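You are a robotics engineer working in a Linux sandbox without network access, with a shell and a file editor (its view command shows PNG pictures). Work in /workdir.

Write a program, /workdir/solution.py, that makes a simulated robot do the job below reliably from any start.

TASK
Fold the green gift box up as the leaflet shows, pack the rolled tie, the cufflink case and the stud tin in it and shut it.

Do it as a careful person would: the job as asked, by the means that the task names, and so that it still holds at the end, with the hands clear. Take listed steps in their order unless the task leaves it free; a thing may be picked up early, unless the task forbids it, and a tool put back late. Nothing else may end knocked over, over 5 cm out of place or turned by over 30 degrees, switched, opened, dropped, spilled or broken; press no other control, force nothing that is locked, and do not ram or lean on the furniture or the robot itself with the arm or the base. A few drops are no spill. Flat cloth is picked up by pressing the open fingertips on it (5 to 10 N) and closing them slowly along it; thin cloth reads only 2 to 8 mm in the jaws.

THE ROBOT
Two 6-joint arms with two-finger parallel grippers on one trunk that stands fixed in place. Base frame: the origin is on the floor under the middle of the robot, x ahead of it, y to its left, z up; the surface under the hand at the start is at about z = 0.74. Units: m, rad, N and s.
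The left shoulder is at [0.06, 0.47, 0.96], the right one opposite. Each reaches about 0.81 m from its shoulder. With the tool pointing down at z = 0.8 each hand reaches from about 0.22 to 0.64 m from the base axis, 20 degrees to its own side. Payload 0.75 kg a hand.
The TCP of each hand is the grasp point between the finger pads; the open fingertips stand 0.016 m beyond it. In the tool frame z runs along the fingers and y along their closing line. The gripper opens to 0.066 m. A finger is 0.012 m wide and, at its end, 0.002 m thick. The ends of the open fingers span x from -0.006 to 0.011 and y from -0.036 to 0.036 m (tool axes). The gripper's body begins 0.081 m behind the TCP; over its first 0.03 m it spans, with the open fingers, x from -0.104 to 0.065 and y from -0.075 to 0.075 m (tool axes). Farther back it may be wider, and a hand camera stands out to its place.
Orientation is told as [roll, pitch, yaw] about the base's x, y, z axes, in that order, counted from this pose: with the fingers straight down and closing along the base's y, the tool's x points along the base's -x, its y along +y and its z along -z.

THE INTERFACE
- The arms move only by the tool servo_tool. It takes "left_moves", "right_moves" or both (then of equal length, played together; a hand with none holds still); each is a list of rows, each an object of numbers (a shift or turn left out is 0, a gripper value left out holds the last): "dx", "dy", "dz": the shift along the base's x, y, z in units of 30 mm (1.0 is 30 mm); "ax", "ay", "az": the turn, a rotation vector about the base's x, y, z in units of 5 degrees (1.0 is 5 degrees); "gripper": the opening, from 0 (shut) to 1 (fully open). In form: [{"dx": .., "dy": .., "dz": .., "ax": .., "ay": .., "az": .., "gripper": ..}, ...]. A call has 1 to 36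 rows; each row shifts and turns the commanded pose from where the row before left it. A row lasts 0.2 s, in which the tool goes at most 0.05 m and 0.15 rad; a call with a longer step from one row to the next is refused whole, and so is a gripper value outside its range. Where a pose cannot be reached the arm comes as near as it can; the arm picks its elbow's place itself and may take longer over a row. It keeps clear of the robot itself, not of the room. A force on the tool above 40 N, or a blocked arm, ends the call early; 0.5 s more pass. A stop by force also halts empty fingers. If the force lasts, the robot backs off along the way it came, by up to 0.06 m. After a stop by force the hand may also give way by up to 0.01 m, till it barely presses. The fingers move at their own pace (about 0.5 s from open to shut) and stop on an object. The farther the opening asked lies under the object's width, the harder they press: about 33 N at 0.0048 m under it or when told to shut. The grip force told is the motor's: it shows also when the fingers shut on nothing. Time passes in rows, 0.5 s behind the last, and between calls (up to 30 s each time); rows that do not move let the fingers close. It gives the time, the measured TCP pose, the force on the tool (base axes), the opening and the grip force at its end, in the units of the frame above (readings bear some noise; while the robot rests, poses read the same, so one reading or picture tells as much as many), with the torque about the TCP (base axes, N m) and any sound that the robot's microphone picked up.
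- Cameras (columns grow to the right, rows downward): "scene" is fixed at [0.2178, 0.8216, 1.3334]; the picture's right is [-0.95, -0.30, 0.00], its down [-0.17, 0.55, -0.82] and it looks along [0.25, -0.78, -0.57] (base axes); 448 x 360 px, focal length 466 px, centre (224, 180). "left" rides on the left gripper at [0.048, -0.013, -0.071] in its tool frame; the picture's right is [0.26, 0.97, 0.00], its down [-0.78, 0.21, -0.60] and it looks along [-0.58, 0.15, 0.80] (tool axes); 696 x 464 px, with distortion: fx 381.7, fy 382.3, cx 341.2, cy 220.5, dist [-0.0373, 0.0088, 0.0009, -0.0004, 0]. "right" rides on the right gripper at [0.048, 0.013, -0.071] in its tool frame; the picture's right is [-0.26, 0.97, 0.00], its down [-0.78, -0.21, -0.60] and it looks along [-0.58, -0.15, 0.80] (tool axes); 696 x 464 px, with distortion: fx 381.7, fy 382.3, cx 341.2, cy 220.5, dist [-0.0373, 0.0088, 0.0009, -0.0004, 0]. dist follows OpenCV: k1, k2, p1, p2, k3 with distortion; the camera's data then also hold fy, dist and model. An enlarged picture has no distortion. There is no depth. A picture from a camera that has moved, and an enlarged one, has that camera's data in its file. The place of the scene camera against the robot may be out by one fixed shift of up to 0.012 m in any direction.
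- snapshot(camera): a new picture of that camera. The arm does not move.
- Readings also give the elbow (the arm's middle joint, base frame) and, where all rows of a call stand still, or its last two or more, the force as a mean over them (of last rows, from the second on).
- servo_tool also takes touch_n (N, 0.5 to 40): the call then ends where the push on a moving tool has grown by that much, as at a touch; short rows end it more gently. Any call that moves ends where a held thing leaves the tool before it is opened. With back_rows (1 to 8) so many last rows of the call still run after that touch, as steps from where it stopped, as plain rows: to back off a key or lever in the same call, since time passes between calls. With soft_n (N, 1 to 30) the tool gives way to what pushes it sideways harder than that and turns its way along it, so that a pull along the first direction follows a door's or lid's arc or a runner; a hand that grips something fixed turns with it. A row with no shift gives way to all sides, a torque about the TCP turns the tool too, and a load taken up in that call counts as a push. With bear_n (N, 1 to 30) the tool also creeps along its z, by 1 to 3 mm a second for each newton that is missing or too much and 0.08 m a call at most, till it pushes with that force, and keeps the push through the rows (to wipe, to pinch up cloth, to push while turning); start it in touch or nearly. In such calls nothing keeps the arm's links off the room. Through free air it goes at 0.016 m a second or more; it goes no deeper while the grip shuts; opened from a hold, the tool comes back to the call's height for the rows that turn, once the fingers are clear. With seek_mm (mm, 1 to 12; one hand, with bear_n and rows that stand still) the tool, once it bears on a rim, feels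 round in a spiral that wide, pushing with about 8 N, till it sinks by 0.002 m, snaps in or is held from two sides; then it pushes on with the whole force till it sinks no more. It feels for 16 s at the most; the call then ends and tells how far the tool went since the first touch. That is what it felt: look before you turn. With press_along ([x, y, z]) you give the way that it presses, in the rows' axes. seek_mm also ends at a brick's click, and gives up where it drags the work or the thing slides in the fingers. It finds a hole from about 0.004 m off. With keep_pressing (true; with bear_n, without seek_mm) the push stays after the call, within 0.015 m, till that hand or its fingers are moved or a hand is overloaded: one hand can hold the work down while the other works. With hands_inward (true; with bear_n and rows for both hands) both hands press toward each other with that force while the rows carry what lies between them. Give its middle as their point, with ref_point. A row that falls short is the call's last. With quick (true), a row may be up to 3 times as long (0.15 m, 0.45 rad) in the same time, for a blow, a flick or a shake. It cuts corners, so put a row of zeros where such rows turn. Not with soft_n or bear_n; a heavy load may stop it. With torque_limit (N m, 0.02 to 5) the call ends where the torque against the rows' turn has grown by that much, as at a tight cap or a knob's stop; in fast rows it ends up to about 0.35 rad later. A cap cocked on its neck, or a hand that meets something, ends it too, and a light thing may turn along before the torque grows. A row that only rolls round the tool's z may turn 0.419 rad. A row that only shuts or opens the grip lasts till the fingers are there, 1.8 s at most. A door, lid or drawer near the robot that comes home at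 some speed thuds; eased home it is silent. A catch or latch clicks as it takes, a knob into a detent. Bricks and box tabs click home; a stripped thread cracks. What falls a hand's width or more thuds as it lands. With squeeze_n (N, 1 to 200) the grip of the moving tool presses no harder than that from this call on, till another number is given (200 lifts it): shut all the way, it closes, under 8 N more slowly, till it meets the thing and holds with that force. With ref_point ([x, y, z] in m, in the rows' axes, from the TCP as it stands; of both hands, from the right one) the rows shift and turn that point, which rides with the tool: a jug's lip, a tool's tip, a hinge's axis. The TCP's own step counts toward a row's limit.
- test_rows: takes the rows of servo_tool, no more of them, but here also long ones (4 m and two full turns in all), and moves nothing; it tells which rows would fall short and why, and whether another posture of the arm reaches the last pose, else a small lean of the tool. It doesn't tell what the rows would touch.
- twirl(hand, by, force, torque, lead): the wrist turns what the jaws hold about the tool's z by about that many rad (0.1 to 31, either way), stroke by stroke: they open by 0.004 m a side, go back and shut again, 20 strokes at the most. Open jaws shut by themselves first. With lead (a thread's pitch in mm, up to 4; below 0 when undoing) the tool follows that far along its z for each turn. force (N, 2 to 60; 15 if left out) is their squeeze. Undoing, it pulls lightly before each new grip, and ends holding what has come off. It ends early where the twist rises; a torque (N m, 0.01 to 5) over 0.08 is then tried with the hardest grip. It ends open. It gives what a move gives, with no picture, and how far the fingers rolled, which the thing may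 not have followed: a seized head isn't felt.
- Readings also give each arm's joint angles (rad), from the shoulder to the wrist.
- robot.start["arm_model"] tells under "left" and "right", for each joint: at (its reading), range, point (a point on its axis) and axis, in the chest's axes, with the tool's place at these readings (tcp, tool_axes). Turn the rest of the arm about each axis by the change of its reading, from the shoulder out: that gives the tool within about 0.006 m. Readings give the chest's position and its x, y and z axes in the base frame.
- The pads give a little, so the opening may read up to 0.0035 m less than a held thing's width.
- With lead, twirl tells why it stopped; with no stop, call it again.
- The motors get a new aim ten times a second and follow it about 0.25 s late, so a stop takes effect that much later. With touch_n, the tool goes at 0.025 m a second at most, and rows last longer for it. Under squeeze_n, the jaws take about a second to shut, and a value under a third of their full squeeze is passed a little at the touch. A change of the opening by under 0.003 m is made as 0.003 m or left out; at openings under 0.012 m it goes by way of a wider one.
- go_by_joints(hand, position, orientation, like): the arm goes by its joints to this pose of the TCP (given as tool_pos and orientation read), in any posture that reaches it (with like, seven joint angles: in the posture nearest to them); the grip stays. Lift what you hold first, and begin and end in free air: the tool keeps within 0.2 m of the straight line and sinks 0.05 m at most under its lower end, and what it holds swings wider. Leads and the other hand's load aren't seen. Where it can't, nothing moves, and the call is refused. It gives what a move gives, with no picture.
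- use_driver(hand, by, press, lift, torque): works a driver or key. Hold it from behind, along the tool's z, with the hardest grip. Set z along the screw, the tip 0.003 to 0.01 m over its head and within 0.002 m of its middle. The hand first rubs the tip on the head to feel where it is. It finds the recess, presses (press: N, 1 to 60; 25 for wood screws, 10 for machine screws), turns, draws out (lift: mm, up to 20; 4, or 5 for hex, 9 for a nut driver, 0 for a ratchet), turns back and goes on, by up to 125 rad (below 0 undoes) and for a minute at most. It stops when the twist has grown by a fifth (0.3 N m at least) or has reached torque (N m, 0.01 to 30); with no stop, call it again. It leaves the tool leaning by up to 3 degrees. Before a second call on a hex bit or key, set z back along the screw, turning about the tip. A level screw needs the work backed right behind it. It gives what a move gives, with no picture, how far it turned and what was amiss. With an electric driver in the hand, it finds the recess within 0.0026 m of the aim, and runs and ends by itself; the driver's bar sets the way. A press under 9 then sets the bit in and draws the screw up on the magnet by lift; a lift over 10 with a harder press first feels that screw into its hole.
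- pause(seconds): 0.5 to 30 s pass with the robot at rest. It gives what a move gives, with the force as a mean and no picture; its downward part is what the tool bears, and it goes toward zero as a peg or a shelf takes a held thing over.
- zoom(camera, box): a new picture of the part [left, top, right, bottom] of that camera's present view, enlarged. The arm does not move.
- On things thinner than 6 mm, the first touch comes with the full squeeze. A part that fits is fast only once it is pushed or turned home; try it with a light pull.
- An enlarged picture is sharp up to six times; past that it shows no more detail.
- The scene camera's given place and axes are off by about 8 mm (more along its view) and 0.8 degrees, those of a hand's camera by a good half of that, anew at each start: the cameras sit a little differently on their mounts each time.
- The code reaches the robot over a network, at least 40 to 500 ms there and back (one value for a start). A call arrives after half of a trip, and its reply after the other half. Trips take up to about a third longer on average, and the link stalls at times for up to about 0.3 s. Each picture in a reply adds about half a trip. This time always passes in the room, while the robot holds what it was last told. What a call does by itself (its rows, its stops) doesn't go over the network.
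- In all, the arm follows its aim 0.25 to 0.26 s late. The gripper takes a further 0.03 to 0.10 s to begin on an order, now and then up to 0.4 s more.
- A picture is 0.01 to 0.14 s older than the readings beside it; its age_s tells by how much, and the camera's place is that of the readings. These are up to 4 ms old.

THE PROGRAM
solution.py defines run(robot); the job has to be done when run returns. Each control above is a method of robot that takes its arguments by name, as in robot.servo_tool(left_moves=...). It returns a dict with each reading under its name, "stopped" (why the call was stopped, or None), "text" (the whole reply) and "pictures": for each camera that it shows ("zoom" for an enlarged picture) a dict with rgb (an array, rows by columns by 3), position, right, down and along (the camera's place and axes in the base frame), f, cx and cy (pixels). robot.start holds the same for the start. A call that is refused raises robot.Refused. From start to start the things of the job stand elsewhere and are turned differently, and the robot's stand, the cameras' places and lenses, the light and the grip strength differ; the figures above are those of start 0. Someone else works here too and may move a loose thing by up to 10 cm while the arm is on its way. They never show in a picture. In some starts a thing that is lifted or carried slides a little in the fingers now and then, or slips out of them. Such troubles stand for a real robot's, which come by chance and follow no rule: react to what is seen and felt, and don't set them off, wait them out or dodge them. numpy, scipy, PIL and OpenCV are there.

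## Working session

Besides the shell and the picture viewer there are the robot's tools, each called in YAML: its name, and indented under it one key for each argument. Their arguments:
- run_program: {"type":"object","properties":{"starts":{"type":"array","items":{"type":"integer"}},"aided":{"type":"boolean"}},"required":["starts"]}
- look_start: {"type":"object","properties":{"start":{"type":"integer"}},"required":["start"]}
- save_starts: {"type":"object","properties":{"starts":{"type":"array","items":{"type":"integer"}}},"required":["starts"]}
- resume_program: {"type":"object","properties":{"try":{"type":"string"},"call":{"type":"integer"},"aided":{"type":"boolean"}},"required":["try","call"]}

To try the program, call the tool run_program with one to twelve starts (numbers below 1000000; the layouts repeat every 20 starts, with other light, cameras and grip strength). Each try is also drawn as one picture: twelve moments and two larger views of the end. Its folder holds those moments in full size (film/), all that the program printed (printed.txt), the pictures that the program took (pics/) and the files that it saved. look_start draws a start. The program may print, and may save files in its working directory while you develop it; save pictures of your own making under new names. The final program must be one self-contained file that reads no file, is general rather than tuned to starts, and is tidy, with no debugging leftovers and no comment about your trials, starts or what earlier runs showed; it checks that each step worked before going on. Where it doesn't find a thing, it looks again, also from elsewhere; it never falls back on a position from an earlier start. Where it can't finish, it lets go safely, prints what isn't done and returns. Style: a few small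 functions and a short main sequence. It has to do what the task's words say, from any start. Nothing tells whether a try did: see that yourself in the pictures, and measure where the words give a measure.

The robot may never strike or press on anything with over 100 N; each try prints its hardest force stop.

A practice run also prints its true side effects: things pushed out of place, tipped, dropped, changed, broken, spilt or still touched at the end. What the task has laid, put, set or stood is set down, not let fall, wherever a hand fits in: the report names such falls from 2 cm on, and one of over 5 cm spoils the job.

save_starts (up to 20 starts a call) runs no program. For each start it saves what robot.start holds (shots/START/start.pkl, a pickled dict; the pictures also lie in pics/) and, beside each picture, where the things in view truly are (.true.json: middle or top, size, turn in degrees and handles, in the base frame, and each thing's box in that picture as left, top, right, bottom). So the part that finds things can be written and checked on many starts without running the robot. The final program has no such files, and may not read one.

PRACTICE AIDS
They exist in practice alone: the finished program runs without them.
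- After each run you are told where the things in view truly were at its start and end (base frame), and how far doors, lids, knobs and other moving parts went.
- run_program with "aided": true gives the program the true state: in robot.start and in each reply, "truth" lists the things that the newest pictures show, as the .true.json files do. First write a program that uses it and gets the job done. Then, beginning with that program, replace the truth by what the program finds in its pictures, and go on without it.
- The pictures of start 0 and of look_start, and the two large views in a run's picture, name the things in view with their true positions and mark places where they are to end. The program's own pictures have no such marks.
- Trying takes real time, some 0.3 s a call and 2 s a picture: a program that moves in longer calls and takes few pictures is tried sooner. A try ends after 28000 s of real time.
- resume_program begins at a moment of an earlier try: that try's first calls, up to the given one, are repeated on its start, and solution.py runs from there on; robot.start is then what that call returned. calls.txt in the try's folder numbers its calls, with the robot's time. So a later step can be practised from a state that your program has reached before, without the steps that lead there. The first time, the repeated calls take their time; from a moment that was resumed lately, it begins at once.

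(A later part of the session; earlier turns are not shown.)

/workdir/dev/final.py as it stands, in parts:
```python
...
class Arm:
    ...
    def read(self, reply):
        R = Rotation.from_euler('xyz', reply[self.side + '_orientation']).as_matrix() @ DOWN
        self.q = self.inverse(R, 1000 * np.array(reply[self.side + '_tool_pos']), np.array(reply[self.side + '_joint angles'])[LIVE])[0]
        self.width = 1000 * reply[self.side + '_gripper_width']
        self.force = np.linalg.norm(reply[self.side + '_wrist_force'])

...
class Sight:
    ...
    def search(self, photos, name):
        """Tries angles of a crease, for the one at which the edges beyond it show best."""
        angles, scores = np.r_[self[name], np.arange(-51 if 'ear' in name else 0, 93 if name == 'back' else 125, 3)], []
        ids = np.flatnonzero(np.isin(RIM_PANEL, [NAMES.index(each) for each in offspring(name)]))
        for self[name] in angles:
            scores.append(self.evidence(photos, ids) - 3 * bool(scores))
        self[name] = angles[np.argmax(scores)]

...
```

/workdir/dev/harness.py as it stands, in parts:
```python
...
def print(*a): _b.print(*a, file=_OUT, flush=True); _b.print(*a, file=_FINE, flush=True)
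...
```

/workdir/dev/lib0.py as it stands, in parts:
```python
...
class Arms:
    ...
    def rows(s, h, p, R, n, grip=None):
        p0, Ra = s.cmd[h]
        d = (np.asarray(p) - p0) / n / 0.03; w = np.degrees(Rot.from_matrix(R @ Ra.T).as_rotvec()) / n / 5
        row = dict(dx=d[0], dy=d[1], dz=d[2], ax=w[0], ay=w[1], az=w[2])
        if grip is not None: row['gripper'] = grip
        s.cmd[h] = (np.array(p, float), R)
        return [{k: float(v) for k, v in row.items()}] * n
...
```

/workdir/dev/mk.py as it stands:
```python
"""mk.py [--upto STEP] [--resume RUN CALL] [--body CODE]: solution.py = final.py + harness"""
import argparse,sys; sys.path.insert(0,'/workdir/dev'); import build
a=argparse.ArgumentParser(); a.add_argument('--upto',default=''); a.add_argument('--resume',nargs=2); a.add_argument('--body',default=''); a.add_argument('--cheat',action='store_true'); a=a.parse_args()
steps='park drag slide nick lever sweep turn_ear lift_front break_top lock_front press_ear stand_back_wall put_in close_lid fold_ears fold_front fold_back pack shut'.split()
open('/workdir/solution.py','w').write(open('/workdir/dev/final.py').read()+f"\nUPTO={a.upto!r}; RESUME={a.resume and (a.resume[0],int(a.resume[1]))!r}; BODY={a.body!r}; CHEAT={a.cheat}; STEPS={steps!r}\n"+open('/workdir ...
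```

```bash
cd /workdir; cat runs/087_start104/fine.txt | cut -c1-230; ls runs/087_start104/pics; awk '/^lock_front/{p=1} /^fold_back/{p=0} p' runs/086_start111/fine.txt | sed -n '9,26p' | cut -c1-200
```

```text
   475 r [   3.9 -108.     6.7] [  3.9 -80.6   5.6] w 27.4 F [ 6.3  4.3 19.5] | [345.   5.  -1.] s-=82 s+=79 fe-=92 fe+=77 be-=81 be+=75 T=127 I=56 w-=1
   476 l [ 3.1 61.2  7.8] [ 3.1 61.2  7.8] w 0.0 F [ 1.2  0.2 22.4] | [345.   5.  -1.] s-=82 s+=79 fe-=92 fe+=77 be-=81 be+=75 T=127 I=56 w-=1
END t=1118 calls 479 wall 3 from 15:19:58 cpu 1 [345.   5.  -1.] s-=82 s+=79 fe-=92 fe+=77 be-=81 be+=75 T=127 I=56 w-=1 [('rolled tie', [0.515, -0.294, 0.757]), ('cufflink case', [0.379, -0.291, 0.753]), ('stud tin', [0.458, -0.2
593_right.json
593_right.png
594_left.json
594_left.png
595_scene.json
595_scene.png
   484 l [-0.7 58.9  8.1] [-0.7 58.9  8.1] w 0.0 F [ 2.9 -1.6 22.3] | [348.  -2.  -1.] s-=80 s+=78 fe-=81 fe+=77 be-=82 be+=76 F=22 T=42 I=2 w-=1
   485 r [  -2.3 -166.    76.2] [  -2.3 -111.    76. ] w 55.0 F [ -8.2 -10.7  -0.3] | [348.  -2.  -1.] s-=80 s+=78 fe-=81 fe+=77 be-=82 be+=76 F=46 T=56 I=4 w-=1
   486 r [  -2.3 -138.    78.5] [ -2.2 -83.3  78.4] w 54.7 F [ -7.4 -12.6  -0.1] | [348.  -2.  -1.] s-=80 s+=77 fe-=84 fe+=82 be-=82 be+=76 F=66 T=58 I=4 w-=1
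   487 r [  -2.3 -116.1   72.5] [ -2.2 -61.6  72.4] w 54.5 F [ -7.6 -12.    1.1] | [348.  -2.  -1.] s-=80 s+=77 fe-=89 fe+=92 be-=82 be+=76 F=80 T=61 I=5 w-=1
   488 r [  -2.4 -109.7   62.6] [ -2.2 -54.7  62.4] w 55.0 F [ -6.9 -10.6   6.6] | [348.  -2.  -1.] s-=83 s+=82 fe-=95 fe+=98 be-=82 be+=76 F=82 T=72 I=9 w-=1
   489 r [  -2.3 -106.2   47.4] [ -2.2 -51.2  46.9] w 55.0 F [-6.7 -9.5  6.3] | [348.  -2.  -1.] s-=90 s+=90 fe-=95 fe+=96 be-=82 be+=76 F=84 T=91 I=11 w-=1
   490 r [  -2.2 -116.6   70. ] [ -2.1 -61.9  69.6] w 54.7 F [ 8.7 11.4 -1.9] | [347.  -2.  -1.] s-=86 s+=86 fe-=88 fe+=88 be-=82 be+=76 F=76 T=70 I=6 w-=1
   491 r [  -2.3 -110.    61.1] [ -2.  -55.3  60.7] w 54.7 F [ -8.1 -10.6   4.3] | [347.  -2.  -1.] s-=85 s+=85 fe-=88 fe+=88 be-=82 be+=76 F=78 T=80 I=7 w-=1
   492 r [  -2.3 -106.5   47.8] [ -2.2 -52.   47. ] w 54.5 F [ -8.4 -12.5   7.1] | [347.  -2.  -1.] s-=90 s+=90 fe-=89 fe+=89 be-=82 be+=76 F=80 T=94 I=12 w-=1
   493 r [ -1.7 -95.8  38.5] [ -1.8 -50.5  37.8] w 45.3 F [ -7.8 -10.7  11.4] | [347.  -2.  -1.] s-=90 s+=90 fe-=90 fe+=90 be-=82 be+=76 F=82 T=79 I=41 w-=1
   494 r [  -2.6 -106.    16.5] [ -2.1 -59.8  14.5] w 46.2 F [2.3 5.1 6.4] | [347.  -2.  -1.] s-=90 s+=90 fe-=90 fe+=90 be-=82 be+=76 F=88 T=96 I=58 w-=1
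   495 r [  -2.4 -104.2   12.3] [ -2.3 -62.7  10.8] w 41.6 F [3.7 7.3 6. ] | [347.  -2.  -1.] s-=90 s+=90 fe-=90 fe+=90 be-=82 be+=76 F=89 T=97 I=62 w-=1
   496 r [ -2.9 -98.7  10.5] [ -2.8 -62.4   9.7] w 36.3 F [ 4.7 10.9  9.1] | [347.  -2.  -1.] s-=90 s+=90 fe-=90 fe+=90 be-=82 be+=76 F=89 T=97 I=62 w-=1
   497 r [ -3.2 -91.6   8.6] [ -3.2 -62.4   8.6] w 29.2 F [ 9.4 22.8 12.9] | [347.  -2.  -1.] s-=90 s+=90 fe-=90 fe+=90 be-=82 be+=76 F=89 T=97 I=62 w-=1
   498 r [ -3.7 -91.8   8.4] [ -3.6 -63.5   8.4] w 28.3 F [ 3.3 14.6 12.8] | [347.  -2.  -1.] s-=90 s+=90 fe-=90 fe+=90 be-=82 be+=76 F=89 T=95 I=65 w-=1
   499 r [ -3.6 -86.6  10. ] [ -3.6 -63.1  10.1] w 23.5 F [-4.8 -6.5 -1.3] | [347.  -3.  -1.] s-=90 s+=90 fe-=90 fe+=90 be-=82 be+=76 F=89 T=94 I=66 w-=1
   500 r [ -3.6 -87.   14.6] [ -3.6 -63.2  11.9] w 23.9 F [ -8.1 -10.4   3.8] | [347.  -3.  -1.] s-=90 s+=90 fe-=90 fe+=90 be-=82 be+=76 F=89 T=93 I=67 B=1 w-=1 tilt 1
   501 r [ -3.4 -86.6  12.3] [ -3.4 -66.8  12.2] w 19.8 F [-9.  -7.2  2.5] | [347.  -3.  -1.] s-=89 s+=89 fe-=90 fe+=90 be-=82 be+=76 F=89 T=86 I=78 w-=1
```

```bash
cd /workdir; python3 dev/mk.py --resume 086_start104 474 --body "
for a in job.arms: a.read(job.robot.start); a.let_be()
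job.box.state[POSE]=346,6,-1
job.expect({'front':22,'top':40,'inner':1}); job.look()
lock_front(job)
"
```

```text
(no output)
```

resume_program:
  try: "085_start104"
  call: 510
  aided: true

```text
start 104: the program ran to its end; ended at 1207 s after 70 calls; force stops 0; side effects: none; picture: runs/088_start104/film.png
truly, at the start (base frame, m): green gift box middle [0.435, 0.035, 0.741], turned 5.0 degrees; rolled tie middle [0.623, -0.142, 0.757], turned -28.0 degrees; green gift box inside top [0.435, 0.036, 0.743], turned 5.0 degrees; cufflink case middle [0.601, -0.234, 0.753], turned 42.0 degrees; stud tin middle [0.435, -0.218, 0.751], turned -61.0 degrees; green gift box left side middle [0.32, 0.024, 0.741], turned to 0.0 degrees (shut 90.0, open 0.0); green gift box left back ear middle [0.31, 0.128, 0.741], turned to 0.0 degrees (shut 90.0, open 0.0); green gift box back wall middle [0.425, 0.14, 0.741], turned to -0.0 degrees (shut 90.0, open 0.0); green gift box left front ear middle [0.33, -0.083, 0.741], turned to -0.0 degrees (shut 90.0, open 0.0); green gift box front wall middle [0.445, -0.071, 0.741], turned to -0.0 degrees (shut 90.0, open 0.0); green gift box wall top middle [0.448, -0.098, 0.741], turned to -0.0 degrees (shut 90.0, open 0.0); green gift box left lid wing middle [0.31, 0.233, 0.741], turned to 0.0 degrees (shut 90.0, open 0.0); green gift box lid middle [0.415, 0.24, 0.741], turned to 0.0 degrees (shut 90.0, open 0.0); green gift box right side middle [0.55, 0.046, 0.741], turned to 0.0 degrees (shut 90.0, open 0.0); green gift box inner wall middle [0.45, -0.125, 0.741], turned to 0.0 degrees (shut 90.0, open 0.0); green gift box right back ear middle [0.54, 0.15, 0.741], turned to 0.0 degrees (shut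 90.0, open 0.0)
truly, at the end (base frame, m): green gift box middle [0.344, 0.005, 0.742], turned -1.0 degrees; rolled tie middle [0.515, -0.294, 0.757], turned -57.0 degrees; green gift box inside top [0.344, 0.007, 0.743], turned -1.0 degrees; cufflink case middle [0.379, -0.291, 0.753], turned -1.0 degrees; stud tin middle [0.458, -0.294, 0.751], turned -91.0 degrees; green gift box left front ear middle [0.277, -0.069, 0.769], turned to 96.0 degrees (shut 90.0, open 0.0); green gift box right back ear middle [0.419, 0.089, 0.772], turned to 75.0 degrees (shut 90.0, open 0.0); green gift box wall top middle [0.343, -0.122, 0.751], turned to 124.8 degrees (shut 90.0, open 0.0); green gift box right front ear middle [0.415, -0.083, 0.772], turned to 73.3 degrees (shut 90.0, open 0.0); green gift box inner wall middle [0.343, -0.096, 0.749], turned to 57.6 degrees (shut 90.0, open 0.0); green gift box right lid wing middle [0.453, 0.213, 0.742], turned to 0.1 degrees (shut 90.0, open 0.0); green gift box front wall middle [0.343, -0.101, 0.745], turned to 8.5 degrees (shut 90.0, open 0.0); green gift box left side middle [0.25, 0.006, 0.765], turned to 82.0 degrees (shut 90.0, open 0.0); green gift box lid middle [0.347, 0.211, 0.741], turned to 0.0 degrees (shut 90.0, open 0.0); green gift box lid flap middle [0.349, 0.307, 0.742], turned to 0.1 degrees (shut 90.0, open 0.0); green gift box back wall middle [0.346, 0.111, 0.741], turned to -0.0 degrees (shut 90.0, open 0.0)
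truly, parts that move: green gift box left side turns from 90 (shut) to 0 (open) degrees: 0 at the start, 0 to 152.7 on the way, 82 at the end; green gift box left back ear turns from 90 (shut) to 0 (open) degrees: 0 at the start, -47.5 to 153.3 on the way, 80.9 at the end; green gift box back wall turns from 90 (shut) to 0 (open) degrees: -0 at the start, -3.2 to 8.8 on the way, -0 at the end; green gift box left front ear turns from 90 (shut) to 0 (open) degrees: -0 at the start, -47.6 to 156.5 on the way, 96 at the end; green gift box front wall turns from 90 (shut) to 0 (open) degrees: -0 at the start, -1.3 to 89.9 on the way, 8.5 at the end; green gift box wall top turns from 90 (shut) to 0 (open) degrees: -0 at the start, -0.2 to 130.2 on the way, 124.8 at the end; green gift box left lid wing turns from 90 (shut) to 0 (open) degrees: 0 at the start, 0 to 1.4 on the way, 1.4 at the end; green gift box lid turns from 90 (shut) to 0 (open) degrees: 0 at the start, -0.3 to 2.6 on the way, 0 at the end
```

```bash
cd /workdir; grep -v " l \[" runs/088_start104/fine.txt | sed -n '3,32p' | cut -c1-200 | sed 's/be-=[0-9]* be+=[0-9]* //'
```

```text
    look 0.72 [480] err [ 0.8  2.9 -0.4] | [345.   3.  -1.] s-=84 s+=78 fe-=83 fe+=82 F=51 T=50 I=62 w-=1 | s+~84 fe-~92 fe+~93 F~74 I~1
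lock_front  t=1069
   481 r [  -4.3 -146.7  139.8] [ -3.8 -90.8 138.3] w 55.9 F [1.  2.2 4. ] | [345.   3.  -1.] s-=84 s+=84 fe-=83 fe+=82 F=51 T=50 I=62 w-=1
   482 r [  -0.1 -144.    81.7] [  0.3 -88.1  81.8] w 55.9 F [1.9 2.2 3.3] | [345.   3.  -1.] s-=84 s+=84 fe-=83 fe+=82 F=51 T=50 I=62 w-=1
   489 r [  -2.  -160.8   76.4] [  -1.7 -104.9   76.3] w 55.9 F [ 8.2 11.7 -2.6] | [345.   3.  -1.] s-=84 s+=84 fe-=82 fe+=82 F=51 T=50 I=62 w-=1
   490 r [  -2.5 -131.2   81.9] [ -2.  -75.3  82.2] w 55.9 F [ -7.  -11.2   0.3] | [345.   3.  -1.] s-=84 s+=84 fe-=82 fe+=82 F=51 T=50 I=62 w-=1
   491 r [  -3.  -110.1   75.6] [ -2.5 -54.2  75.9] w 55.9 F [ -7.6 -12.1   0.1] | [345.   3.  -1.] s-=84 s+=84 fe-=82 fe+=82 F=51 T=50 I=62 w-=1
   492 r [  -2.  -107.4   61.5] [ -1.5 -51.5  61. ] w 55.9 F [ -6.6 -11.    1.7] | [345.   3.  -1.] s-=84 s+=84 fe-=82 fe+=82 F=51 T=50 I=62 w-=1
   493 r [  -2.3 -106.7   46.7] [ -1.9 -50.5  45.4] w 56.2 F [ -5.8 -10.4   4.8] | [345.   3.  -1.] s-=84 s+=84 fe-=82 fe+=82 F=51 T=50 I=62 w-=1
   494 r [  -3.6 -112.5   72.2] [ -3.6 -56.6  72. ] w 55.9 F [ 7.5 12.3 -4.6] | [345.   4.  -1.] s-=83 s+=84 fe-=82 fe+=82 F=51 T=50 I=62 w-=1
   495 r [  -2.3 -108.6   61.9] [ -1.9 -52.7  61.5] w 55.9 F [-6.7 -9.8  2.7] | [345.   4.  -1.] s-=83 s+=84 fe-=82 fe+=82 F=51 T=50 I=62 w-=1
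   496 r [  -1.7 -107.5   46.5] [ -1.1 -51.4  45.3] w 56.2 F [ -6.5 -11.    4.5] | [345.   4.  -1.] s-=83 s+=83 fe-=82 fe+=82 F=50 T=50 I=62 w-=1
   497 r [ -1.4 -94.3  49.5] [ -1.  -47.5  48.7] w 46.8 F [-13.  -18.6  23.8] | [345.   4.  -1.] s-=84 s+=84 fe-=100 fe+=101 F=63 T=79 I=28 w-=1
   498 r [   1.1 -115.3   14. ] [  2.1 -69.5  10.6] w 46.0 F [-1.6 -7.4  6.4] | [345.   5.  -1.] s-=84 s+=83 fe-=92 fe+=92 F=4 T=120 I=38 w-=1
   499 r [   1.6 -110.8   11.4] [  2.3 -69.1   8.8] w 41.8 F [ 0.7 -3.2  8. ] | [345.   5.  -1.] s-=84 s+=82 fe-=93 fe+=93 T=119 I=47 w-=1
   500 r [   1.9 -107.4    7.7] [  2.4 -70.4   5.7] w 37.0 F [3.1 1.1 8.3] | [345.   5.  -1.] s-=84 s+=81 fe-=96 fe+=89 T=123 I=58 w-=1
   501 r [   1.9 -106.1    6.4] [  2.  -77.9   5.1] w 28.2 F [ 6.1  5.4 20. ] | [345.   5.  -1.] s-=82 s+=80 fe-=93 fe+=93 T=128 I=54 w-=1
   502 r [   1.8 -105.8    6.6] [  1.9 -79.5   5.4] w 26.4 F [ 4.   1.7 18.5] | [345.   5.  -1.] s-=82 s+=79 fe-=94 fe+=76 T=130 I=52 w-=1
   503 r [  0.  -75.7  10.4] [  0.  -75.7  10.4] w 0.0 F [ 2.5  2.5 -4.9] | [345.   5.  -1.] s-=82 s+=74 fe-=98 fe+=77 F=9 T=126 I=56 w-=1
   504 r [  0.  -79.6  13.2] [  0.  -79.6  13.2] w 0.0 F [ -7.9 -12.3   1.9] | [345.   5.  -1.] s-=82 s+=74 fe-=98 fe+=77 F=10 T=126 I=56 w-=1
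   505 r [  0.6 -76.7  12.8] [  0.6 -76.7  12.8] w 0.0 F [ -8.  -12.5   1.9] | [345.   5.  -1.] s-=82 s+=74 fe-=98 fe+=77 F=10 T=126 I=56 w-=1
   506 r [  0.8 -76.4  13.3] [  0.8 -76.4  13.3] w 0.0 F [ -6.9 -11.    3.2] | [345.   5.  -1.] s-=82 s+=74 fe-=98 fe+=77 F=10 T=126 I=56 w-=1
   507 r [  0.7 -75.6  13.6] [  0.7 -75.6  13.6] w 0.0 F [-6.3 -8.9  2.3] | [345.   5.  -1.] s-=82 s+=74 fe-=98 fe+=77 F=10 T=126 I=56 w-=1
   508 r [  0.7 -75.3  13.6] [  0.7 -75.3  13.6] w 0.0 F [-5.2 -9.7  2.9] | [345.   5.  -1.] s-=82 s+=74 fe-=98 fe+=77 F=10 T=126 I=56 w-=1
   509 r [ -1.  -78.1   5.9] [ -1.  -78.1   5.9] w 0.0 F [ 3.4  3.6 24.7] | [345.   5.  -1.] s-=82 s+=74 fe-=98 fe+=75 F=9 T=126 I=56 w-=1
   510 r [  0.5 -75.1   8.6] [  0.5 -75.1   8.6] w 0.0 F [-1.6 -2.6 -5.2] | [345.   5.  -1.] s-=82 s+=73 fe-=98 fe+=75 F=10 T=126 I=56 w-=1
   511 r [  1.7 -89.2  10.1] [  2.  -59.2  10.2] w 30.0 F [ 2.9  5.1 -5.2] | [345.   5.  -1.] s-=82 s+=73 fe-=98 fe+=75 F=10 T=126 I=56 w-=1
   512 r [  3.1 -86.3 137.8] [  3.5 -56.3 137.9] w 30.0 F [-0.7 -1.9 -7. ] | [345.   5.  -1.] s-=82 s+=73 fe-=98 fe+=75 F=10 T=126 I=56 w-=1
   513 r [  0.5 -68.2 146.3] [  0.6 -67.6 146.8] w 0.8 F [ 9.1  9.1 -3.7] | [345.   5.  -1.] s-=82 s+=73 fe-=98 fe+=75 F=10 T=126 I=56 w-=1
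   514 r [  0.9 -72.3  61.4] [  0.9 -71.7  62. ] w 0.8 F [2.7 0.7 3.5] | [345.   5.  -1.] s-=82 s+=73 fe-=98 fe+=75 F=10 T=126 I=56 w-=1
```

```bash
cd /workdir; grep -n "snapshot" runs/085_start104/calls.txt | tail -10 | tr '\n' ' '; sed -n '444,480p' runs/085_start104/calls.txt | awk 'NR>1{printf "%s:%.1f ", $1,$2-p} {p=$2}'; cat dev/src/d_sight.py | sed -n '1,200p'
```

```text
424:424 895.0 s snapshot 426:426 896.1 s snapshot 445:445 944.3 s snapshot 447:447 945.4 s snapshot 509:509 1064.2 s snapshot 511:511 1065.3 s snapshot 573:573 1193.6 s snapshot 575:575 1194.6 s snapshot 637:637 1326.3 s snapshot 639:639 1327.3 s snapshot 445:0.1 446:0.9 447:0.2 448:8.1 449:1.6 450:3.7 451:2.2 452:1.8 453:1.7 454:1.4 455:0.8 456:3.5 457:2.2 458:1.8 459:1.4 460:1.4 461:2.0 462:1.3 463:1.4 464:1.4 465:1.3 466:1.0 467:1.1 468:1.5 469:6.2 470:2.0 471:1.1 472:2.5 473:1.4 474:1.5 475:1.4 476:2.0 477:2.1 478:1.7 479:2.5 480:3.6 # ---------------------------------------------------------------- seeing the box

class Photo:
    """An undistorted, white-balanced picture, with the joint angles that it was taken at."""

    def __init__(self, picture, arm=None):
        self.arm, self.q = arm, arm and arm.q
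        self.K = np.array([[picture['f'], 0, picture['cx'] - 0.5],
                           [0, picture.get('fy', picture['f']), picture['cy'] - 0.5], [0, 0, 1]])
        rgb = cv2.undistort(np.asarray(picture['rgb']), self.K, np.array(picture.get('dist', np.zeros(5)), float))
        rgb = cv2.GaussianBlur(rgb.astype(np.float32), (0, 0), 0.8)
        low = rgb.min(2)
        pale = (low > 0.7 * np.percentile(low, 98)) & (low > 0.6 * rgb.max(2))
        self.rgb = rgb / np.median(rgb[pale] if pale.sum() > 500 else rgb.reshape(-1, 3), 0)
        self.red, self.green = self.rgb[..., 0], self.rgb[..., 1] - self.rgb[..., 0]
        self.card = np.where(self.green > 0.2 * self.red + 0.025, 1, np.where(self.red > 0.4, -1, 0)).astype(np.float32)
        axes = np.array([picture['right'], picture['down'], picture['along']]).T
        self.given = Rotation.from_matrix(axes).as_matrix(), 1000 * np.array(picture['position'])

    def pixels(self, camera, points):
        seen = (points - camera[1]) @ camera[0]
        return (seen / np.maximum(seen[..., 2:], 1.0) @ self.K.T)[..., :2]

    def rays(self, camera, pixels):
        return np.c_[pixels, np.ones(len(pixels))] @ np.linalg.inv(self.K).T @ camera[0].T

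    @staticmethod
    def sample(image, pixels):
        return cv2.remap(image, np.clip(pixels, -9, 9999).astype(np.float32), None, cv2.INTER_LINEAR)


def expected_edges(photo, camera, frames, ids):
    """Those of the rim samples where green should end (a step), or where a cut edge should show as a tan line
    on green (a ridge): their ids, pixels, normals away from the green, and whether they are ridges."""
    points = placed(frames, RIM_PANEL[ids], RIM_POINT[ids])
    px, depth = photo.pixels(camera, points), (points - camera[1]) @ camera[0][:, 2]
    keep = (depth > 30) & (px > 5).all(1) & (px < np.array(photo.red.shape[::-1]) - 6).all(1)
    keep[keep] = cast(frames, camera[1], photo.rays(camera, px[keep]))[0] > depth[keep] - 1
    ids, px, depth = ids[keep], px[keep], depth[keep]
    along = photo.pixels(camera, placed(frames, RIM_PANEL[ids], RIM_POINT[ids] + RIM_ALONG[ids])) - px
    normal = along[:, ::-1] * [1, -1] / (np.linalg.norm(along, axis=1)[:, None] + 1e-9)
    across = np.multiply.outer([-4.5, -0.4, 0.4, 4.5], normal * (photo.K[0, 0] / depth)[:, None])
    a, b, c, d = cast(frames, camera[1], photo.rays(camera, (px + across).reshape(-1, 2)))[1].reshape(4, -1)
    middle = RIM_POINT[ids, 2] == THICK / 2
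    side = np.where(middle, a & d & ~b & ~c, (a & b & ~c & ~d).astype(int) - (d & c & ~b & ~a))
    keep = side != 0
    return ids[keep], px[keep], (normal * side[:, None])[keep], middle[keep]


def edge_strength(photo, px, normal, ridge, reach):
    """How clearly each expected edge shows, pixel by pixel from -reach to reach along its normal, and whether
    something dark hides the place."""
    line = px[:, None] + normal[:, None] * np.arange(-reach - 4.0, reach + 5)[:, None]
    green, red = photo.sample(photo.green, line), photo.sample(photo.red, line)
    k = np.arange(4, 2 * reach + 5)
    step = (green[:, k - 1] + green[:, k - 2] - green[:, k + 1] - green[:, k + 2]) / 2
    step *= (green[:, k - 3] > 0.2 * red[:, k - 3] + 0.025) & (green[:, k + 3] < 0.06) & (red[:, k + 3] > 0.3)
    tint = green / (red + 0.15)
    line = 0.6 * ((tint[:, k - 3] + tint[:, k + 3]) / 2 - tint[:, k]) * (np.minimum(tint[:, k - 4], tint[:, k + 4]) > 0.15)
    hidden = ((red < 0.3) & (tint < 0.15))[:, [reach, reach + 8]].any(1)
    return np.where(ridge[:, None], line, step), hidden


def find_edges(photo, camera, frames, reach):
    """The expected edges that show within reach: (ids, where they show, normals), and the share that shows."""
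    ids, px, normal, ridge = expected_edges(photo, camera, frames, np.arange(len(RIM_PANEL)))
    if not len(ids):
        return ids, px, normal, 0
    strength, hidden = edge_strength(photo, px, normal, ridge, reach + 1)
    before, here, after = strength[:, :-2], strength[:, 1:-1], strength[:, 2:]
    peak = (here >= before) & (here > after) & (here > CLEAR_EDGE)
    shift = np.arange(-reach, reach + 1) + 0.5 * (before - after) / np.minimum(before - 2 * here + after, -1e-9)
    shift = shift[np.arange(len(ids)), np.where(peak, np.abs(shift), np.inf).argmin(1)]
    found = peak.any(1)
    return ids[found], (px + normal * shift[:, None])[found], normal[found], found.sum() / (np.sum(found | ~hidden) + 10)


CLEAR_EDGE = 0.06
ARM_DOUBT = np.tile([0.03] * 6 + [0.009] * 2 + [3.0] * 3 + [0.007] * 3 + [4.0, 4.0, 8.0], 2)
ARMS, POSE, ANGLES = slice(0, 34), slice(34, 37), slice(37, None)
WOBBLE = np.array([0.001] * 3 + [0.3] * 3)


class Sight:
    """What the pictures tell: for each arm its errors and those of its camera's mount, then the
    place of the box (x, y, yaw) and the angles of its creases."""

    def __init__(self, arms):
        self.arms = arms
        self.state = np.zeros(ANGLES.start + len(NAMES))
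        self.doubt = np.diag(ARM_DOUBT ** 2)
        self.fixed = {'floor', 'tab-', 'tab+'}

    def __getitem__(self, name):
        return self.state[ANGLES][NAMES.index(name)]

    def __setitem__(self, name, angle):
        self.state[ANGLES][NAMES.index(name)] = angle

    @property
    def axes(self):
        return about(UP, self.state[POSE][2])

    def at(self, u, v, z):
        return np.array([*self.state[POSE][:2], TABLE]) + self.axes @ [u, v, z]

    def share_of(self, arm):
        return np.arange(ARMS.stop).reshape(2, -1)[self.arms.index(arm)]

    def rim(self):
        """Points along all the card's edges, in the box's frame."""
        return placed(panel_frames(self.state[ANGLES]), RIM_PANEL, RIM_POINT)

    def camera(self, photo, state=None, wobble=np.zeros(6)):
        """Where a picture's camera truly was."""
        if photo.arm is None:
            return photo.given
        errors = (self.state if state is None else state)[self.share_of(photo.arm)]
        (R0, p0), (R1, p1) = photo.arm.chain(photo.q)[:2], photo.arm.chain(photo.q, errors[:11])[:2]
        R, p = R1 @ R0.T @ photo.given[0], p1 + R1 @ R0.T @ (photo.given[1] - p0)
        return R @ turn(errors[11:14] + wobble[:3]), p + R @ (errors[14:] + wobble[3:])

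    def view(self, photo, state, wobble=np.zeros(6)):
        """The camera and the panels in the box's frame."""
        (R, p), (x, y, yaw) = self.camera(photo, state, wobble), state[POSE]
        back = about(UP, -yaw)
        return (back @ R, back @ (p - [x, y, TABLE])), panel_frames(state[ANGLES])

    def locate(self, photos, spans):
        """Tries places of the box round the present one, for the one that lies best on the green."""
        points = placed(panel_frames(self.state[ANGLES]), FACE_PANEL, FACE_POINT)
        grid = [here + np.arange(-span, span + 1, step) for here, span, step in zip(self.state[POSE], spans, (10, 10, 4))]
        places = np.array([(x, y, TABLE) for x in grid[0] for y in grid[1]])
        scores = np.zeros((len(grid[2]), len(places)))
        for photo in photos:
            camera, card = self.camera(photo), cv2.GaussianBlur(photo.card, (0, 0), 3)
            for score, yaw in zip(scores, grid[2]):
                score += photo.sample(card, photo.pixels(camera, places[:, None] + points @ about(UP, yaw).T)).sum(1)
        i, j = np.unravel_index(scores.argmax(), scores.shape)
        self.state[POSE] = *places[j, :2], grid[2][i]

    def search(self, photos, name):
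        """Tries angles of a crease, for the one at which the edges beyond it show best."""
        angles, scores = np.r_[self[name], np.arange(-51 if 'ear' in name else 0, 93 if name == 'back' else 125, 3)], []
        ids = np.flatnonzero(np.isin(RIM_PANEL, [NAMES.index(each) for each in offspring(name)]))
        for self[name] in angles:
            scores.append(self.evidence(photos, ids) - 3 * bool(scores))
        self[name] = angles[np.argmax(scores)]

    def evidence(self, photos, ids=np.arange(len(RIM_PANEL))):
        """The count of the expected edges that show, less those that are missing."""
        total = 0
        for photo in photos:
            _, px, normal, ridge = expected_edges(photo, *self.view(photo, self.state), ids)
            if len(px):
                strength, hidden = edge_strength(photo, px, normal, ridge, 2)
                total += np.sum(np.clip(strength.max(1) / CLEAR_EDGE - 1, -0.8, 1) * ~hidden)
        return total

    def misses(self, photo, state, wobble, edges):
        ids, px, normal, _ = edges
        camera, frames = self.view(photo, state, wobble)
        return ((photo.pixels(camera, placed(frames, RIM_PANEL[ids], RIM_POINT[ids])) - px) * normal).sum(1)

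    def fit(self, photos, reaches, calibrate=False):
        """Moves the state till the card's edges lie on those in the pictures; gives the share of them that show."""
        n, bent = len(self.state), [abs(self[name]) > 1.5 for name in NAMES]
        loose = [0 if calibrate or name in self.fixed else 8 if b else 1 for name, b in zip(NAMES, bent)]
        scale = np.r_[ARM_DOUBT * calibrate, 100, 100, 30, loose, np.tile(WOBBLE, len(photos))]
        start, moved = np.r_[self.state, np.zeros(6 * len(photos))], np.zeros(len(scale))
        prior = np.eye(len(scale))
        prior[ARMS, ARMS] = np.linalg.inv(self.doubt / np.outer(ARM_DOUBT, ARM_DOUBT))
        for reach in reaches:
            prior[n:, n:] = np.eye(len(scale) - n) / max(1, reach / 3) ** 2
            H, slope, shares = prior.copy(), prior @ moved, []
            for i, photo in enumerate(photos):
                now, own = start + moved * scale, slice(n + 6 * i, n + 6 * i + 6)
                edges = find_edges(photo, *self.view(photo, now[:n], now[own]), reach)
                shares.append(edges[3])
                miss, J = self.misses(photo, now[:n], now[own], edges), np.zeros((len(edges[0]), len(scale)))
                for k in np.r_[self.share_of(photo.arm), ARMS.stop:n, own]:
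                    if scale[k]:
                        nudged = now + 1e-3 * scale * (np.arange(len(scale)) == k)
                        J[:, k] = (self.misses(photo, nudged[:n], nudged[own], edges) - miss) / 1e-3
                weight = 0.25 / (max(reach / 4, 0.6) ** 2 + miss ** 2)
                H, slope = H + J.T @ (J * weight[:, None]), slope + J.T @ (weight * miss)
            moved -= np.linalg.solve(H, slope)
        self.state = (start + moved * scale)[:n]
        if calibrate:
            self.doubt = np.linalg.inv(H)[ARMS, ARMS] * np.outer(ARM_DOUBT, ARM_DOUBT)
            for arm in self.arms:
                arm.errors = self.state[self.share_of(arm)][:11]
        return shares
```

```bash
cd /workdir; python3 dev/mk.py --resume 086_start104 474 --body "
for a in job.arms: a.read(job.robot.start); a.let_be()
job.box.state[POSE]=346,6,-1
job.expect({'front':22,'top':40,'inner':1}); job.look()
lock_front(job)
"; grep -h -A1 "^break_top" runs/08[146]_start*/out.txt | grep look | sed 's/.*| \(.*\) be-=.* F=/\1 F=/' | cut -c1-110
```

```text
[345.   5.   1.] s-=77 s+=80 fe-=77 fe+=81 F=22 T=42 I=1 w-=1 | 
[338.  -3.   0.] s-=78 s+=77 fe-=82 fe+=80 F=23 T=39 I=1 w-=1 | 
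[340.   6.  -1.] s-=79 s+=81 fe-=82 fe+=81 F=23 T=39 I=2 w-=1 | 
[327.  -1.   0.] s-=78 s+=80 fe-=81 fe+=81 F=24 T=39 I=1 w-=1 | 
[337.   1.   0.] s-=77 s+=76 fe-=81 fe+=78 F=23 T=38 I=1 w-=1 | 
[342.   0.  -1.] s-=77 s+=79 fe-=78 fe+=81 F=25 T=38 I=3 w-=1 | T~42 w-~4
[335.  -2.  -1.] s-=80 s+=77 fe-=81 fe+=77 F=19 T=46 I=2 w-=1 | T~49
[331.  -2.  -1.] s-=76 s+=79 fe-=78 fe+=81 F=24 T=38 I=5 w-=1 | T~43 I~1
[345.   6.   3.] s-=78 s+=78 fe-=81 fe+=80 F=23 T=39 I=1 w-=1 | T~41
[345.   3.   1.] s-=78 s+=77 fe-=82 fe+=77 F=25 T=39 I=2 w-=1 | T~42
[336.   4.   1.] s-=78 s+=81 fe-=80 fe+=82 F=23 T=43 I=1 w-=1 | 
[349.   2.   0.] s-=77 s+=76 fe-=81 fe+=76 F=22 T=41 I=1 w-=1 | 
[337.   4.   1.] s-=76 s+=77 fe-=82 fe+=79 F=20 T=42 I=1 w-=1 | 
```

resume_program:
  try: "085_start104"
  call: 446
  aided: true

```text
start 104: the program ran to its end; ended at 1021 s after 41 calls; force stops 1, the hardest at 40 N; side effects: none; picture: runs/089_start104/film.png
truly, at the start (base frame, m): green gift box middle [0.435, 0.035, 0.741], turned 5.0 degrees; rolled tie middle [0.623, -0.142, 0.757], turned -28.0 degrees; green gift box inside top [0.435, 0.036, 0.743], turned 5.0 degrees; cufflink case middle [0.601, -0.234, 0.753], turned 42.0 degrees; stud tin middle [0.435, -0.218, 0.751], turned -61.0 degrees; green gift box left side middle [0.32, 0.024, 0.741], turned to 0.0 degrees (shut 90.0, open 0.0); green gift box left back ear middle [0.31, 0.128, 0.741], turned to 0.0 degrees (shut 90.0, open 0.0); green gift box back wall middle [0.425, 0.14, 0.741], turned to -0.0 degrees (shut 90.0, open 0.0); green gift box left front ear middle [0.33, -0.083, 0.741], turned to -0.0 degrees (shut 90.0, open 0.0); green gift box front wall middle [0.445, -0.071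, 0.741], turned to -0.0 degrees (shut 90.0, open 0.0); green gift box wall top middle [0.448, -0.098, 0.741], turned to -0.0 degrees (shut 90.0, open 0.0); green gift box left lid wing middle [0.31, 0.233, 0.741], turned to 0.0 degrees (shut 90.0, open 0.0); green gift box lid middle [0.415, 0.24, 0.741], turned to 0.0 degrees (shut 90.0, open 0.0); green gift box right side middle [0.55, 0.046, 0.741], turned to 0.0 degrees (shut 90.0, open 0.0); green gift box inner wall middle [0.45, -0.125, 0.741], turned to 0.0 degrees (shut 90.0, open 0.0); green gift box right back ear middle [0.54, 0.15, 0.741], turned to 0.0 degrees (shut 90.0, open 0.0)
truly, at the end (base frame, m): green gift box middle [0.335, -0.014, 0.741], turned -4.0 degrees; rolled tie middle [0.515, -0.294, 0.757], turned -57.0 degrees; green gift box inside top [0.336, -0.012, 0.743], turned -4.0 degrees; cufflink case middle [0.379, -0.291, 0.753], turned -1.0 degrees; stud tin middle [0.458, -0.294, 0.751], turned -91.0 degrees; green gift box back wall middle [0.343, 0.092, 0.742], turned to 1.3 degrees (shut 90.0, open 0.0); green gift box wall top middle [0.33, -0.092, 0.79], turned to 79.5 degrees (shut 90.0, open 0.0); green gift box right back ear middle [0.407, 0.066, 0.766], turned to 75.0 degrees (shut 90.0, open 0.0); green gift box left back ear middle [0.276, 0.073, 0.766], turned to 80.7 degrees (shut 90.0, open 0.0); green gift box inner wall middle [0.33, -0.088, 0.767], turned to 99.5 degrees (shut 90.0, open 0.0); green gift box front wall middle [0.33, -0.096, 0.766], turned to 89.5 degrees (shut 90.0, open 0.0); green gift box right front ear middle [0.393, -0.096, 0.766], turned to 89.9 degrees (shut 90.0, open 0.0); green gift box left front ear middle [0.267, -0.088, 0.766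], turned to 89.6 degrees (shut 90.0, open 0.0); green gift box lid middle [0.35, 0.192, 0.744], turned to -0.4 degrees (shut 90.0, open 0.0); green gift box right side middle [0.427, -0.02, 0.766], turned to 88.5 degrees (shut 90.0, open 0.0); green gift box left side middle [0.244, -0.007, 0.766], turned to 88.7 degrees (shut 90.0, open 0.0)
truly, parts that move: green gift box left side turns from 90 (shut) to 0 (open) degrees: 0 at the start, 0 to 152.7 on the way, 88.7 at the end; green gift box left back ear turns from 90 (shut) to 0 (open) degrees: 0 at the start, -47.5 to 153.3 on the way, 80.7 at the end; green gift box back wall turns from 90 (shut) to 0 (open) degrees: -0 at the start, -3.2 to 17.7 on the way, 1.3 at the end; green gift box left front ear turns from 90 (shut) to 0 (open) degrees: -0 at the start, -47.6 to 156.5 on the way, 89.6 at the end; green gift box front wall turns from 90 (shut) to 0 (open) degrees: -0 at the start, -1.3 to 90.5 on the way, 89.5 at the end; green gift box wall top turns from 90 (shut) to 0 (open) degrees: -0 at the start, -0.2 to 93.7 on the way, 79.5 at the end; green gift box left lid wing turns from 90 (shut) to 0 (open) degrees: 0 at the start, 0 to 1.4 on the way, 1.4 at the end; green gift box lid turns from 90 (shut) to 0 (open) degrees: 0 at the start, -0.4 to 2.6 on the way, -0.4 at the end
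```

```bash
cd /workdir; grep -v " l \[" runs/089_start104/fine.txt | sed -n '3,50p' | cut -c1-200 | sed 's/be-=[0-9]* be+=[0-9]* //'
```

```text
    look 0.86 [480] err [1.1 2.2 0.2] | [346.   3.  -2.] s-=78 s+=78 fe-=81 fe+=74 F=24 T=36 I=6 w-=1 | s+~75 fe+~82 T~42 I~1
lock_front  t=949
   481 r [  -2.8 -217.5  119.2] [  -2.8 -161.6  118. ] w 55.9 F [0.8 2.7 5. ] | [346.   3.  -2.] s-=78 s+=74 fe-=81 fe+=74 F=24 T=36 I=6 w-=1
   482 r [   1.5 -213.9   55. ] [   1.1 -158.    55.1] w 55.9 F [2.2 3.  4.8] | [346.   3.  -2.] s-=78 s+=74 fe-=81 fe+=74 F=24 T=36 I=6 w-=1
   489 r [   0.3 -161.7   77.9] [   0.4 -106.    78. ] w 55.7 F [ -7.6 -10.1   1.7] | [346.   3.  -2.] s-=78 s+=74 fe-=81 fe+=74 F=49 T=48 I=8 w-=1
   490 r [  -0.1 -133.3   80.9] [  0.2 -77.6  81.1] w 55.7 F [ -6.4 -12.1   1.3] | [346.   3.  -2.] s-=77 s+=73 fe-=83 fe+=82 F=68 T=50 I=8 w-=1
   491 r [   0.7 -112.4   75.9] [  0.8 -56.8  75.7] w 55.6 F [ -6.8 -12.9   2.1] | [345.   4.  -2.] s-=77 s+=73 fe-=90 fe+=94 F=82 T=52 I=9 w-=1
   492 r [   1.4 -106.    65.7] [  1.1 -50.2  65.7] w 55.8 F [ -6.5 -10.    6.3] | [345.   4.  -2.] s-=80 s+=78 fe-=95 fe+=100 F=82 T=64 I=13 w-=1
   493 r [   1.  -101.8   51.7] [  0.7 -45.8  51.4] w 56.0 F [-3.6 -5.8  7.6] | [345.   4.  -2.] s-=87 s+=87 fe-=98 fe+=103 F=84 T=80 I=17 w-=1
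   494 r [   0.6 -114.2   73. ] [  0.4 -58.5  72.4] w 55.7 F [ 8.9 12.1 -2.4] | [345.   4.  -2.] s-=83 s+=81 fe-=87 fe+=87 F=77 T=62 I=10 w-=1
   495 r [   0.5 -107.3   65. ] [  0.2 -51.5  64.7] w 55.8 F [ -6.6 -10.4   5.9] | [345.   4.  -2.] s-=83 s+=82 fe-=88 fe+=90 F=80 T=68 I=13 w-=1
   496 r [   0.5 -103.2   49.8] [  0.  -47.2  49. ] w 56.0 F [ -6.5 -10.5   5.2] | [345.   4.  -2.] s-=88 s+=88 fe-=90 fe+=91 F=81 T=86 I=16 w-=1
   497 r [  0.8 -91.8  40.5] [  0.6 -47.2  39.7] w 44.6 F [ -9.3 -12.9  11. ] | [345.   4.  -2.] s-=90 s+=90 fe-=89 fe+=90 F=82 T=82 I=36 w-=1
   498 r [   0.4 -102.7   19.1] [  0.6 -57.3  17. ] w 45.4 F [2.5 5.4 6.8] | [345.   4.  -2.] s-=89 s+=89 fe-=90 fe+=90 F=88 T=90 I=65 w-=1
   499 r [  1.2 -99.1  14.1] [  1.1 -58.8  12.6] w 40.3 F [3.6 8.8 7.3] | [345.   4.  -2.] s-=90 s+=90 fe-=90 fe+=90 F=89 T=94 I=66 w-=1
   500 r [  1.1 -94.5  12.5] [  1.  -58.3  11.6] w 36.2 F [ 6.6 14.3  9.3] | [345.   4.  -2.] s-=90 s+=90 fe-=90 fe+=90 F=89 T=94 I=66 w-=1
   501 r [  1.1 -89.7  10.4] [  0.9 -58.9  10.4] w 30.8 F [ 7.8 20.3 13.2] | [345.   4.  -2.] s-=90 s+=90 fe-=90 fe+=90 F=89 T=94 I=67 w-=1
   502 r [  0.6 -89.9  10.3] [  0.6 -59.5  10.4] w 30.4 F [ 7.6 19.2 13. ] | [345.   4.  -2.] s-=90 s+=90 fe-=90 fe+=90 F=89 T=92 I=69 w-=1
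   503 r [  0.7 -81.7  12.5] [  0.6 -60.2  12.7] w 21.5 F [ 0.6  2.9 -0.1] | [344.   4.  -2.] s-=90 s+=89 fe-=90 fe+=90 F=89 T=90 I=72 w-=1
   504 r [  0.7 -82.5  16.3] [  0.5 -61.7  14. ] w 20.9 F [-7.1 -6.2  3.2] | [344.   4.  -2.] s-=89 s+=89 fe-=90 fe+=90 F=89 T=86 I=78 w-=1 tilt 1
   505 r [  0.9 -81.6  13.1] [  0.8 -66.5  13.1] w 15.1 F [-10.4  -7.5   6.3] | [344.   4.  -2.] s-=89 s+=89 fe-=90 fe+=90 F=89 T=75 I=96 w-=1
   506 r [  1.  -82.1  14.9] [  0.9 -66.7  13. ] w 15.5 F [-10.5  -8.5   6.9] | [344.   4.  -2.] s-=88 s+=88 fe-=91 fe+=91 F=90 T=72 I=99 w-=1
   507 r [  1.5 -81.1  12.8] [  1.5 -72.5  12.7] w 8.6 F [-12.   -8.5   9.9] | [344.   4.  -2.] s-=89 s+=89 fe-=90 fe+=90 F=90 T=77 I=104 w-=1
   508 r [  1.5 -81.   12.7] [  1.4 -72.4  12.6] w 8.6 F [-8.2 -3.5 11.1] | [344.   4.  -2.] s-=89 s+=89 fe-=90 fe+=90 F=90 T=77 I=103 w-=1
   509 r [  1.6 -81.2  12.6] [  1.5 -72.2  12.5] w 9.0 F [-8.3 -2.5  9.4] | [344.   4.  -2.] s-=89 s+=89 fe-=90 fe+=90 F=90 T=78 I=102 w-=1
   510 r [  2.2 -81.3  12.1] [  2.2 -72.1  12. ] w 9.2 F [-6.2 -1.1  7.7] | [344.   4.  -2.] s-=89 s+=89 fe-=90 fe+=90 F=90 T=79 I=101 w-=1
   511 r [  2.8 -82.1   2.2] [  2.8 -72.1   2.2] w 10.0 F [ 4.1 11.6 23.6] | [344.   4.  -2.] s-=89 s+=89 fe-=90 fe+=90 F=90 T=80 I=100 w-=1 heard: click, click
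  .. call 511 right  heard: click, click
   512 r [  2.7 -82.3   5.1] [  2.7 -72.2   4.9] w 10.1 F [-0.5  7.8 -7.7] | [344.   4.  -2.] s-=89 s+=89 fe-=90 fe+=90 F=90 T=80 I=100 B=1 w-=1 tilt 1
   513 r [  7.4 -95.1   5.4] [  7.4 -65.3   5. ] w 29.8 F [ 6.5  8.8 -4.4] | [344.   4.  -2.] s-=89 s+=89 fe-=90 fe+=90 F=90 T=80 I=99 w-=1
   514 r [ 10.9 -86.3  88.1] [ 10.4 -54.   86.3] w 32.4 F [  4.   18.5 -25.3] | [338.  -7.  -3.] s-=89 s+=88 fe-=90 fe+=90 F=89 T=80 I=99 B=18 L=2 w-=1 tilt 20
   515 r [ 12.  -79.4  82.1] [ 10.7 -51.7  81.2] w 27.7 F [-5.2 -8.8 -1.6] | [335. -14.  -4.] s-=89 s+=88 fe-=90 fe+=90 F=90 T=80 I=100 B=1 w-=1
  .. call 515 right stopped in row 3 (right hand): the force on the tool passed its limit at 40 N (the reading
^^^^^
  File "solution.py", line 889, in pin
    job.approach(arm, tips(R, raised + (u, v, z + 8), 0))
    ~~~~~~~~~~~~^^^^^^^^^^^^^^^^^^^^^^^^^^^^^^^^^^^^^^^^^
  File "solution.py", line 639, in approach
    self.reach(arm, *self.in_base(waypoint))
    ~~~~~~~~~~^^^^^^^^^^^^^^^^^^^^^^^^^^^^^^
  File "solution.py", line 635, in reach
    self.swing(arm, R, np.r_[p[:2], max(self.headroom(), p[2])], grip)
    ~~~~~~~~~~^^^^^^^^^^^^^^^^^^^^^^^^^^^^^^^^^^^^^^^^^^^^^^^^^^^^^^^^
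  File "solution.py", line 229, in swing
    self.play(arm, np.linspace(arm.goal, q, n + 1)[1:], [grip] * n)
    ~~~~~~~~~^^^^^^^^^^^^^^^^^^^^^^^^^^^^^^^^^^^^^^^^^^^^^^^^^^^^^^
  File "solution.py", line 195, in play
    raise Trouble(stop)
```

```bash
cd /workdir; python3 - <<'E'
import glob,re,numpy as np
for d in sorted(glob.glob('runs/08[1469]_start*')):
    L=open(d+'/fine.txt').read().split('\n'); 
    try: i=next(k for k,l in enumerate(L) if l.startswith('lock_front'))
    except StopIteration: continue
    j=next((k for k in range(i,len(L)) if 'look' in L[k]),len(L)); rows=[l for l in L[i:j] if re.match(r'\s+\d+ r ',l)]
    ws=[float(re.search(r' w ([\d.]+)',l).group(1)) for l in rows]
    k=next(n for n in range(18,len(ws)) if ws[n]>25 and ws[n-1]<12)
    f=lambda l:(np.array([x.split() for x in re.findall(r'\[([^\]]*)\]',l)[:2]],float).mean(0))
    b=lambda l:np.array(re.search(r'\| \[([^\]]*)\]',l).group(1).split(),float)
    print(d[5:],'press',f(rows[k-2]).round(),'open',f(rows[k]).round(),'risen',(f(rows[k+1])+[*(b(rows[k+1])-b(rows[k]))[:2],0]).round(),'clicks at',[n-k for n,l in enumerate(rows) for _ in range(l.count('click'))],re.findall(r' T=\d+ I=\d+',rows[k]))
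E
```

```text
081_start45 press [ -6. -81.   2.] open [ -5. -83.   5.] risen [ -1. -87. 107.] clicks at [5, 5] [' T=79 I=100']
081_start46 press [ -1. -75.   2.] open [  3. -76.   4.] risen [  4. -78. 108.] clicks at [5, 5] [' T=75 I=104']
081_start48 press [ -1. -81.   2.] open [  3. -85.   4.] risen [  9. -93. 104.] clicks at [-2, -2] [' T=80 I=99']
081_start49 press [  2. -77.   2.] open [  2. -77.   4.] risen [  7. -82. 106.] clicks at [-2, -2] [' T=80 I=99']
081_start50 press [  2. -78.   3.] open [  1. -78.   5.] risen [  9. -85. 109.] clicks at [-2, -2] [' T=80 I=99']
081_start52 press [  2. -78.   2.] open [  2. -77.   4.] risen [  6. -80. 112.] clicks at [-2, -2] [' T=80 I=99']
081_start53 press [ -0. -80.   2.] open [  4. -86.   6.] risen [ 10. -92. 109.] clicks at [-2, -2] [' T=80 I=99']
081_start54 press [  3. -78.   3.] open [  3. -78.   4.] risen [  7. -82. 106.] clicks at [-2, -2] [' T=80 I=99']
081_start55 press [  3. -72.   1.] open [  5. -70.   4.] risen [  4. -70.   4.] clicks at [] [' T=80 I=99']
081_start56 press [ -5. -80.   2.] open [ -4. -81.   4.] risen [ -0. -85. 108.] clicks at [-2, -2] [' T=80 I=99']
081_start57 press [  3. -74.   3.] open [  5. -79.   4.] risen [ 11. -83. 107.] clicks at [-5, -5] [' T=80 I=99']
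081_start58 press [  2. -80.   2.] open [  5. -82.   5.] risen [  9. -87. 106.] clicks at [-3, -3] [' T=80 I=99']
084_start59 press [ -9. -79.   2.] open [ -3. -80.  11.] risen [ -1. -78. 112.] clicks at [5, 5] [' T=74 I=105']
084_start60 press [ -0. -79.   2.] open [  5. -85.   7.] risen [  6. -85. 112.] clicks at [5, 5] [' T=80 I=99']
084_start61 press [ -5. -79.   2.] open [  0. -82.   7.] risen [  9. -84. 116.] clicks at [-2, -2] [' T=80 I=99']
084_start62 press [  1. -81.   2.] open [  4. -81.  10.] risen [  8. -81. 116.] clicks at [-2, -2] [' T=80 I=99']
084_start63 press [ -9. -84.   2.] open [ -3. -86.   7.] risen [  2. -89. 111.] clicks at [5, 5] [' T=74 I=104']
084_start64 press [ -0. -77.   3.] open [  3. -79.   7.] risen [  2. -80. 113.] clicks at [4, 4] [' T=79 I=100']
084_start67 press [  1. -79.   3.] open [  3. -78.  10.] risen [  6. -81. 113.] clicks at [-2, -2] [' T=80 I=99']
084_start71 press [ -6. -82.   2.] open [ -2. -79.  10.] risen [ -2. -77. 112.] clicks at [-2, -2] [' T=80 I=99']
086_start103 press [ -6. -83.   2.] open [ -4. -82.   8.] risen [ -1. -81. 111.] clicks at [-2, -2] [' T=80 I=99']
086_start104 press [  2. -77.   2.] open [  5. -81.   4.] risen [ 11. -87. 110.] clicks at [-3, -3] [' T=81 I=98']
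086_start111 press [ -3. -82.   2.] open [ -1. -83.   7.] risen [  7. -83. 113.] clicks at [-2, -2] [' T=81 I=98']
089_start104 press [  3. -77.   2.] open [  7. -80.   5.] risen [  5. -81.  87.] clicks at [-2, -2] [' T=80 I=99']
```

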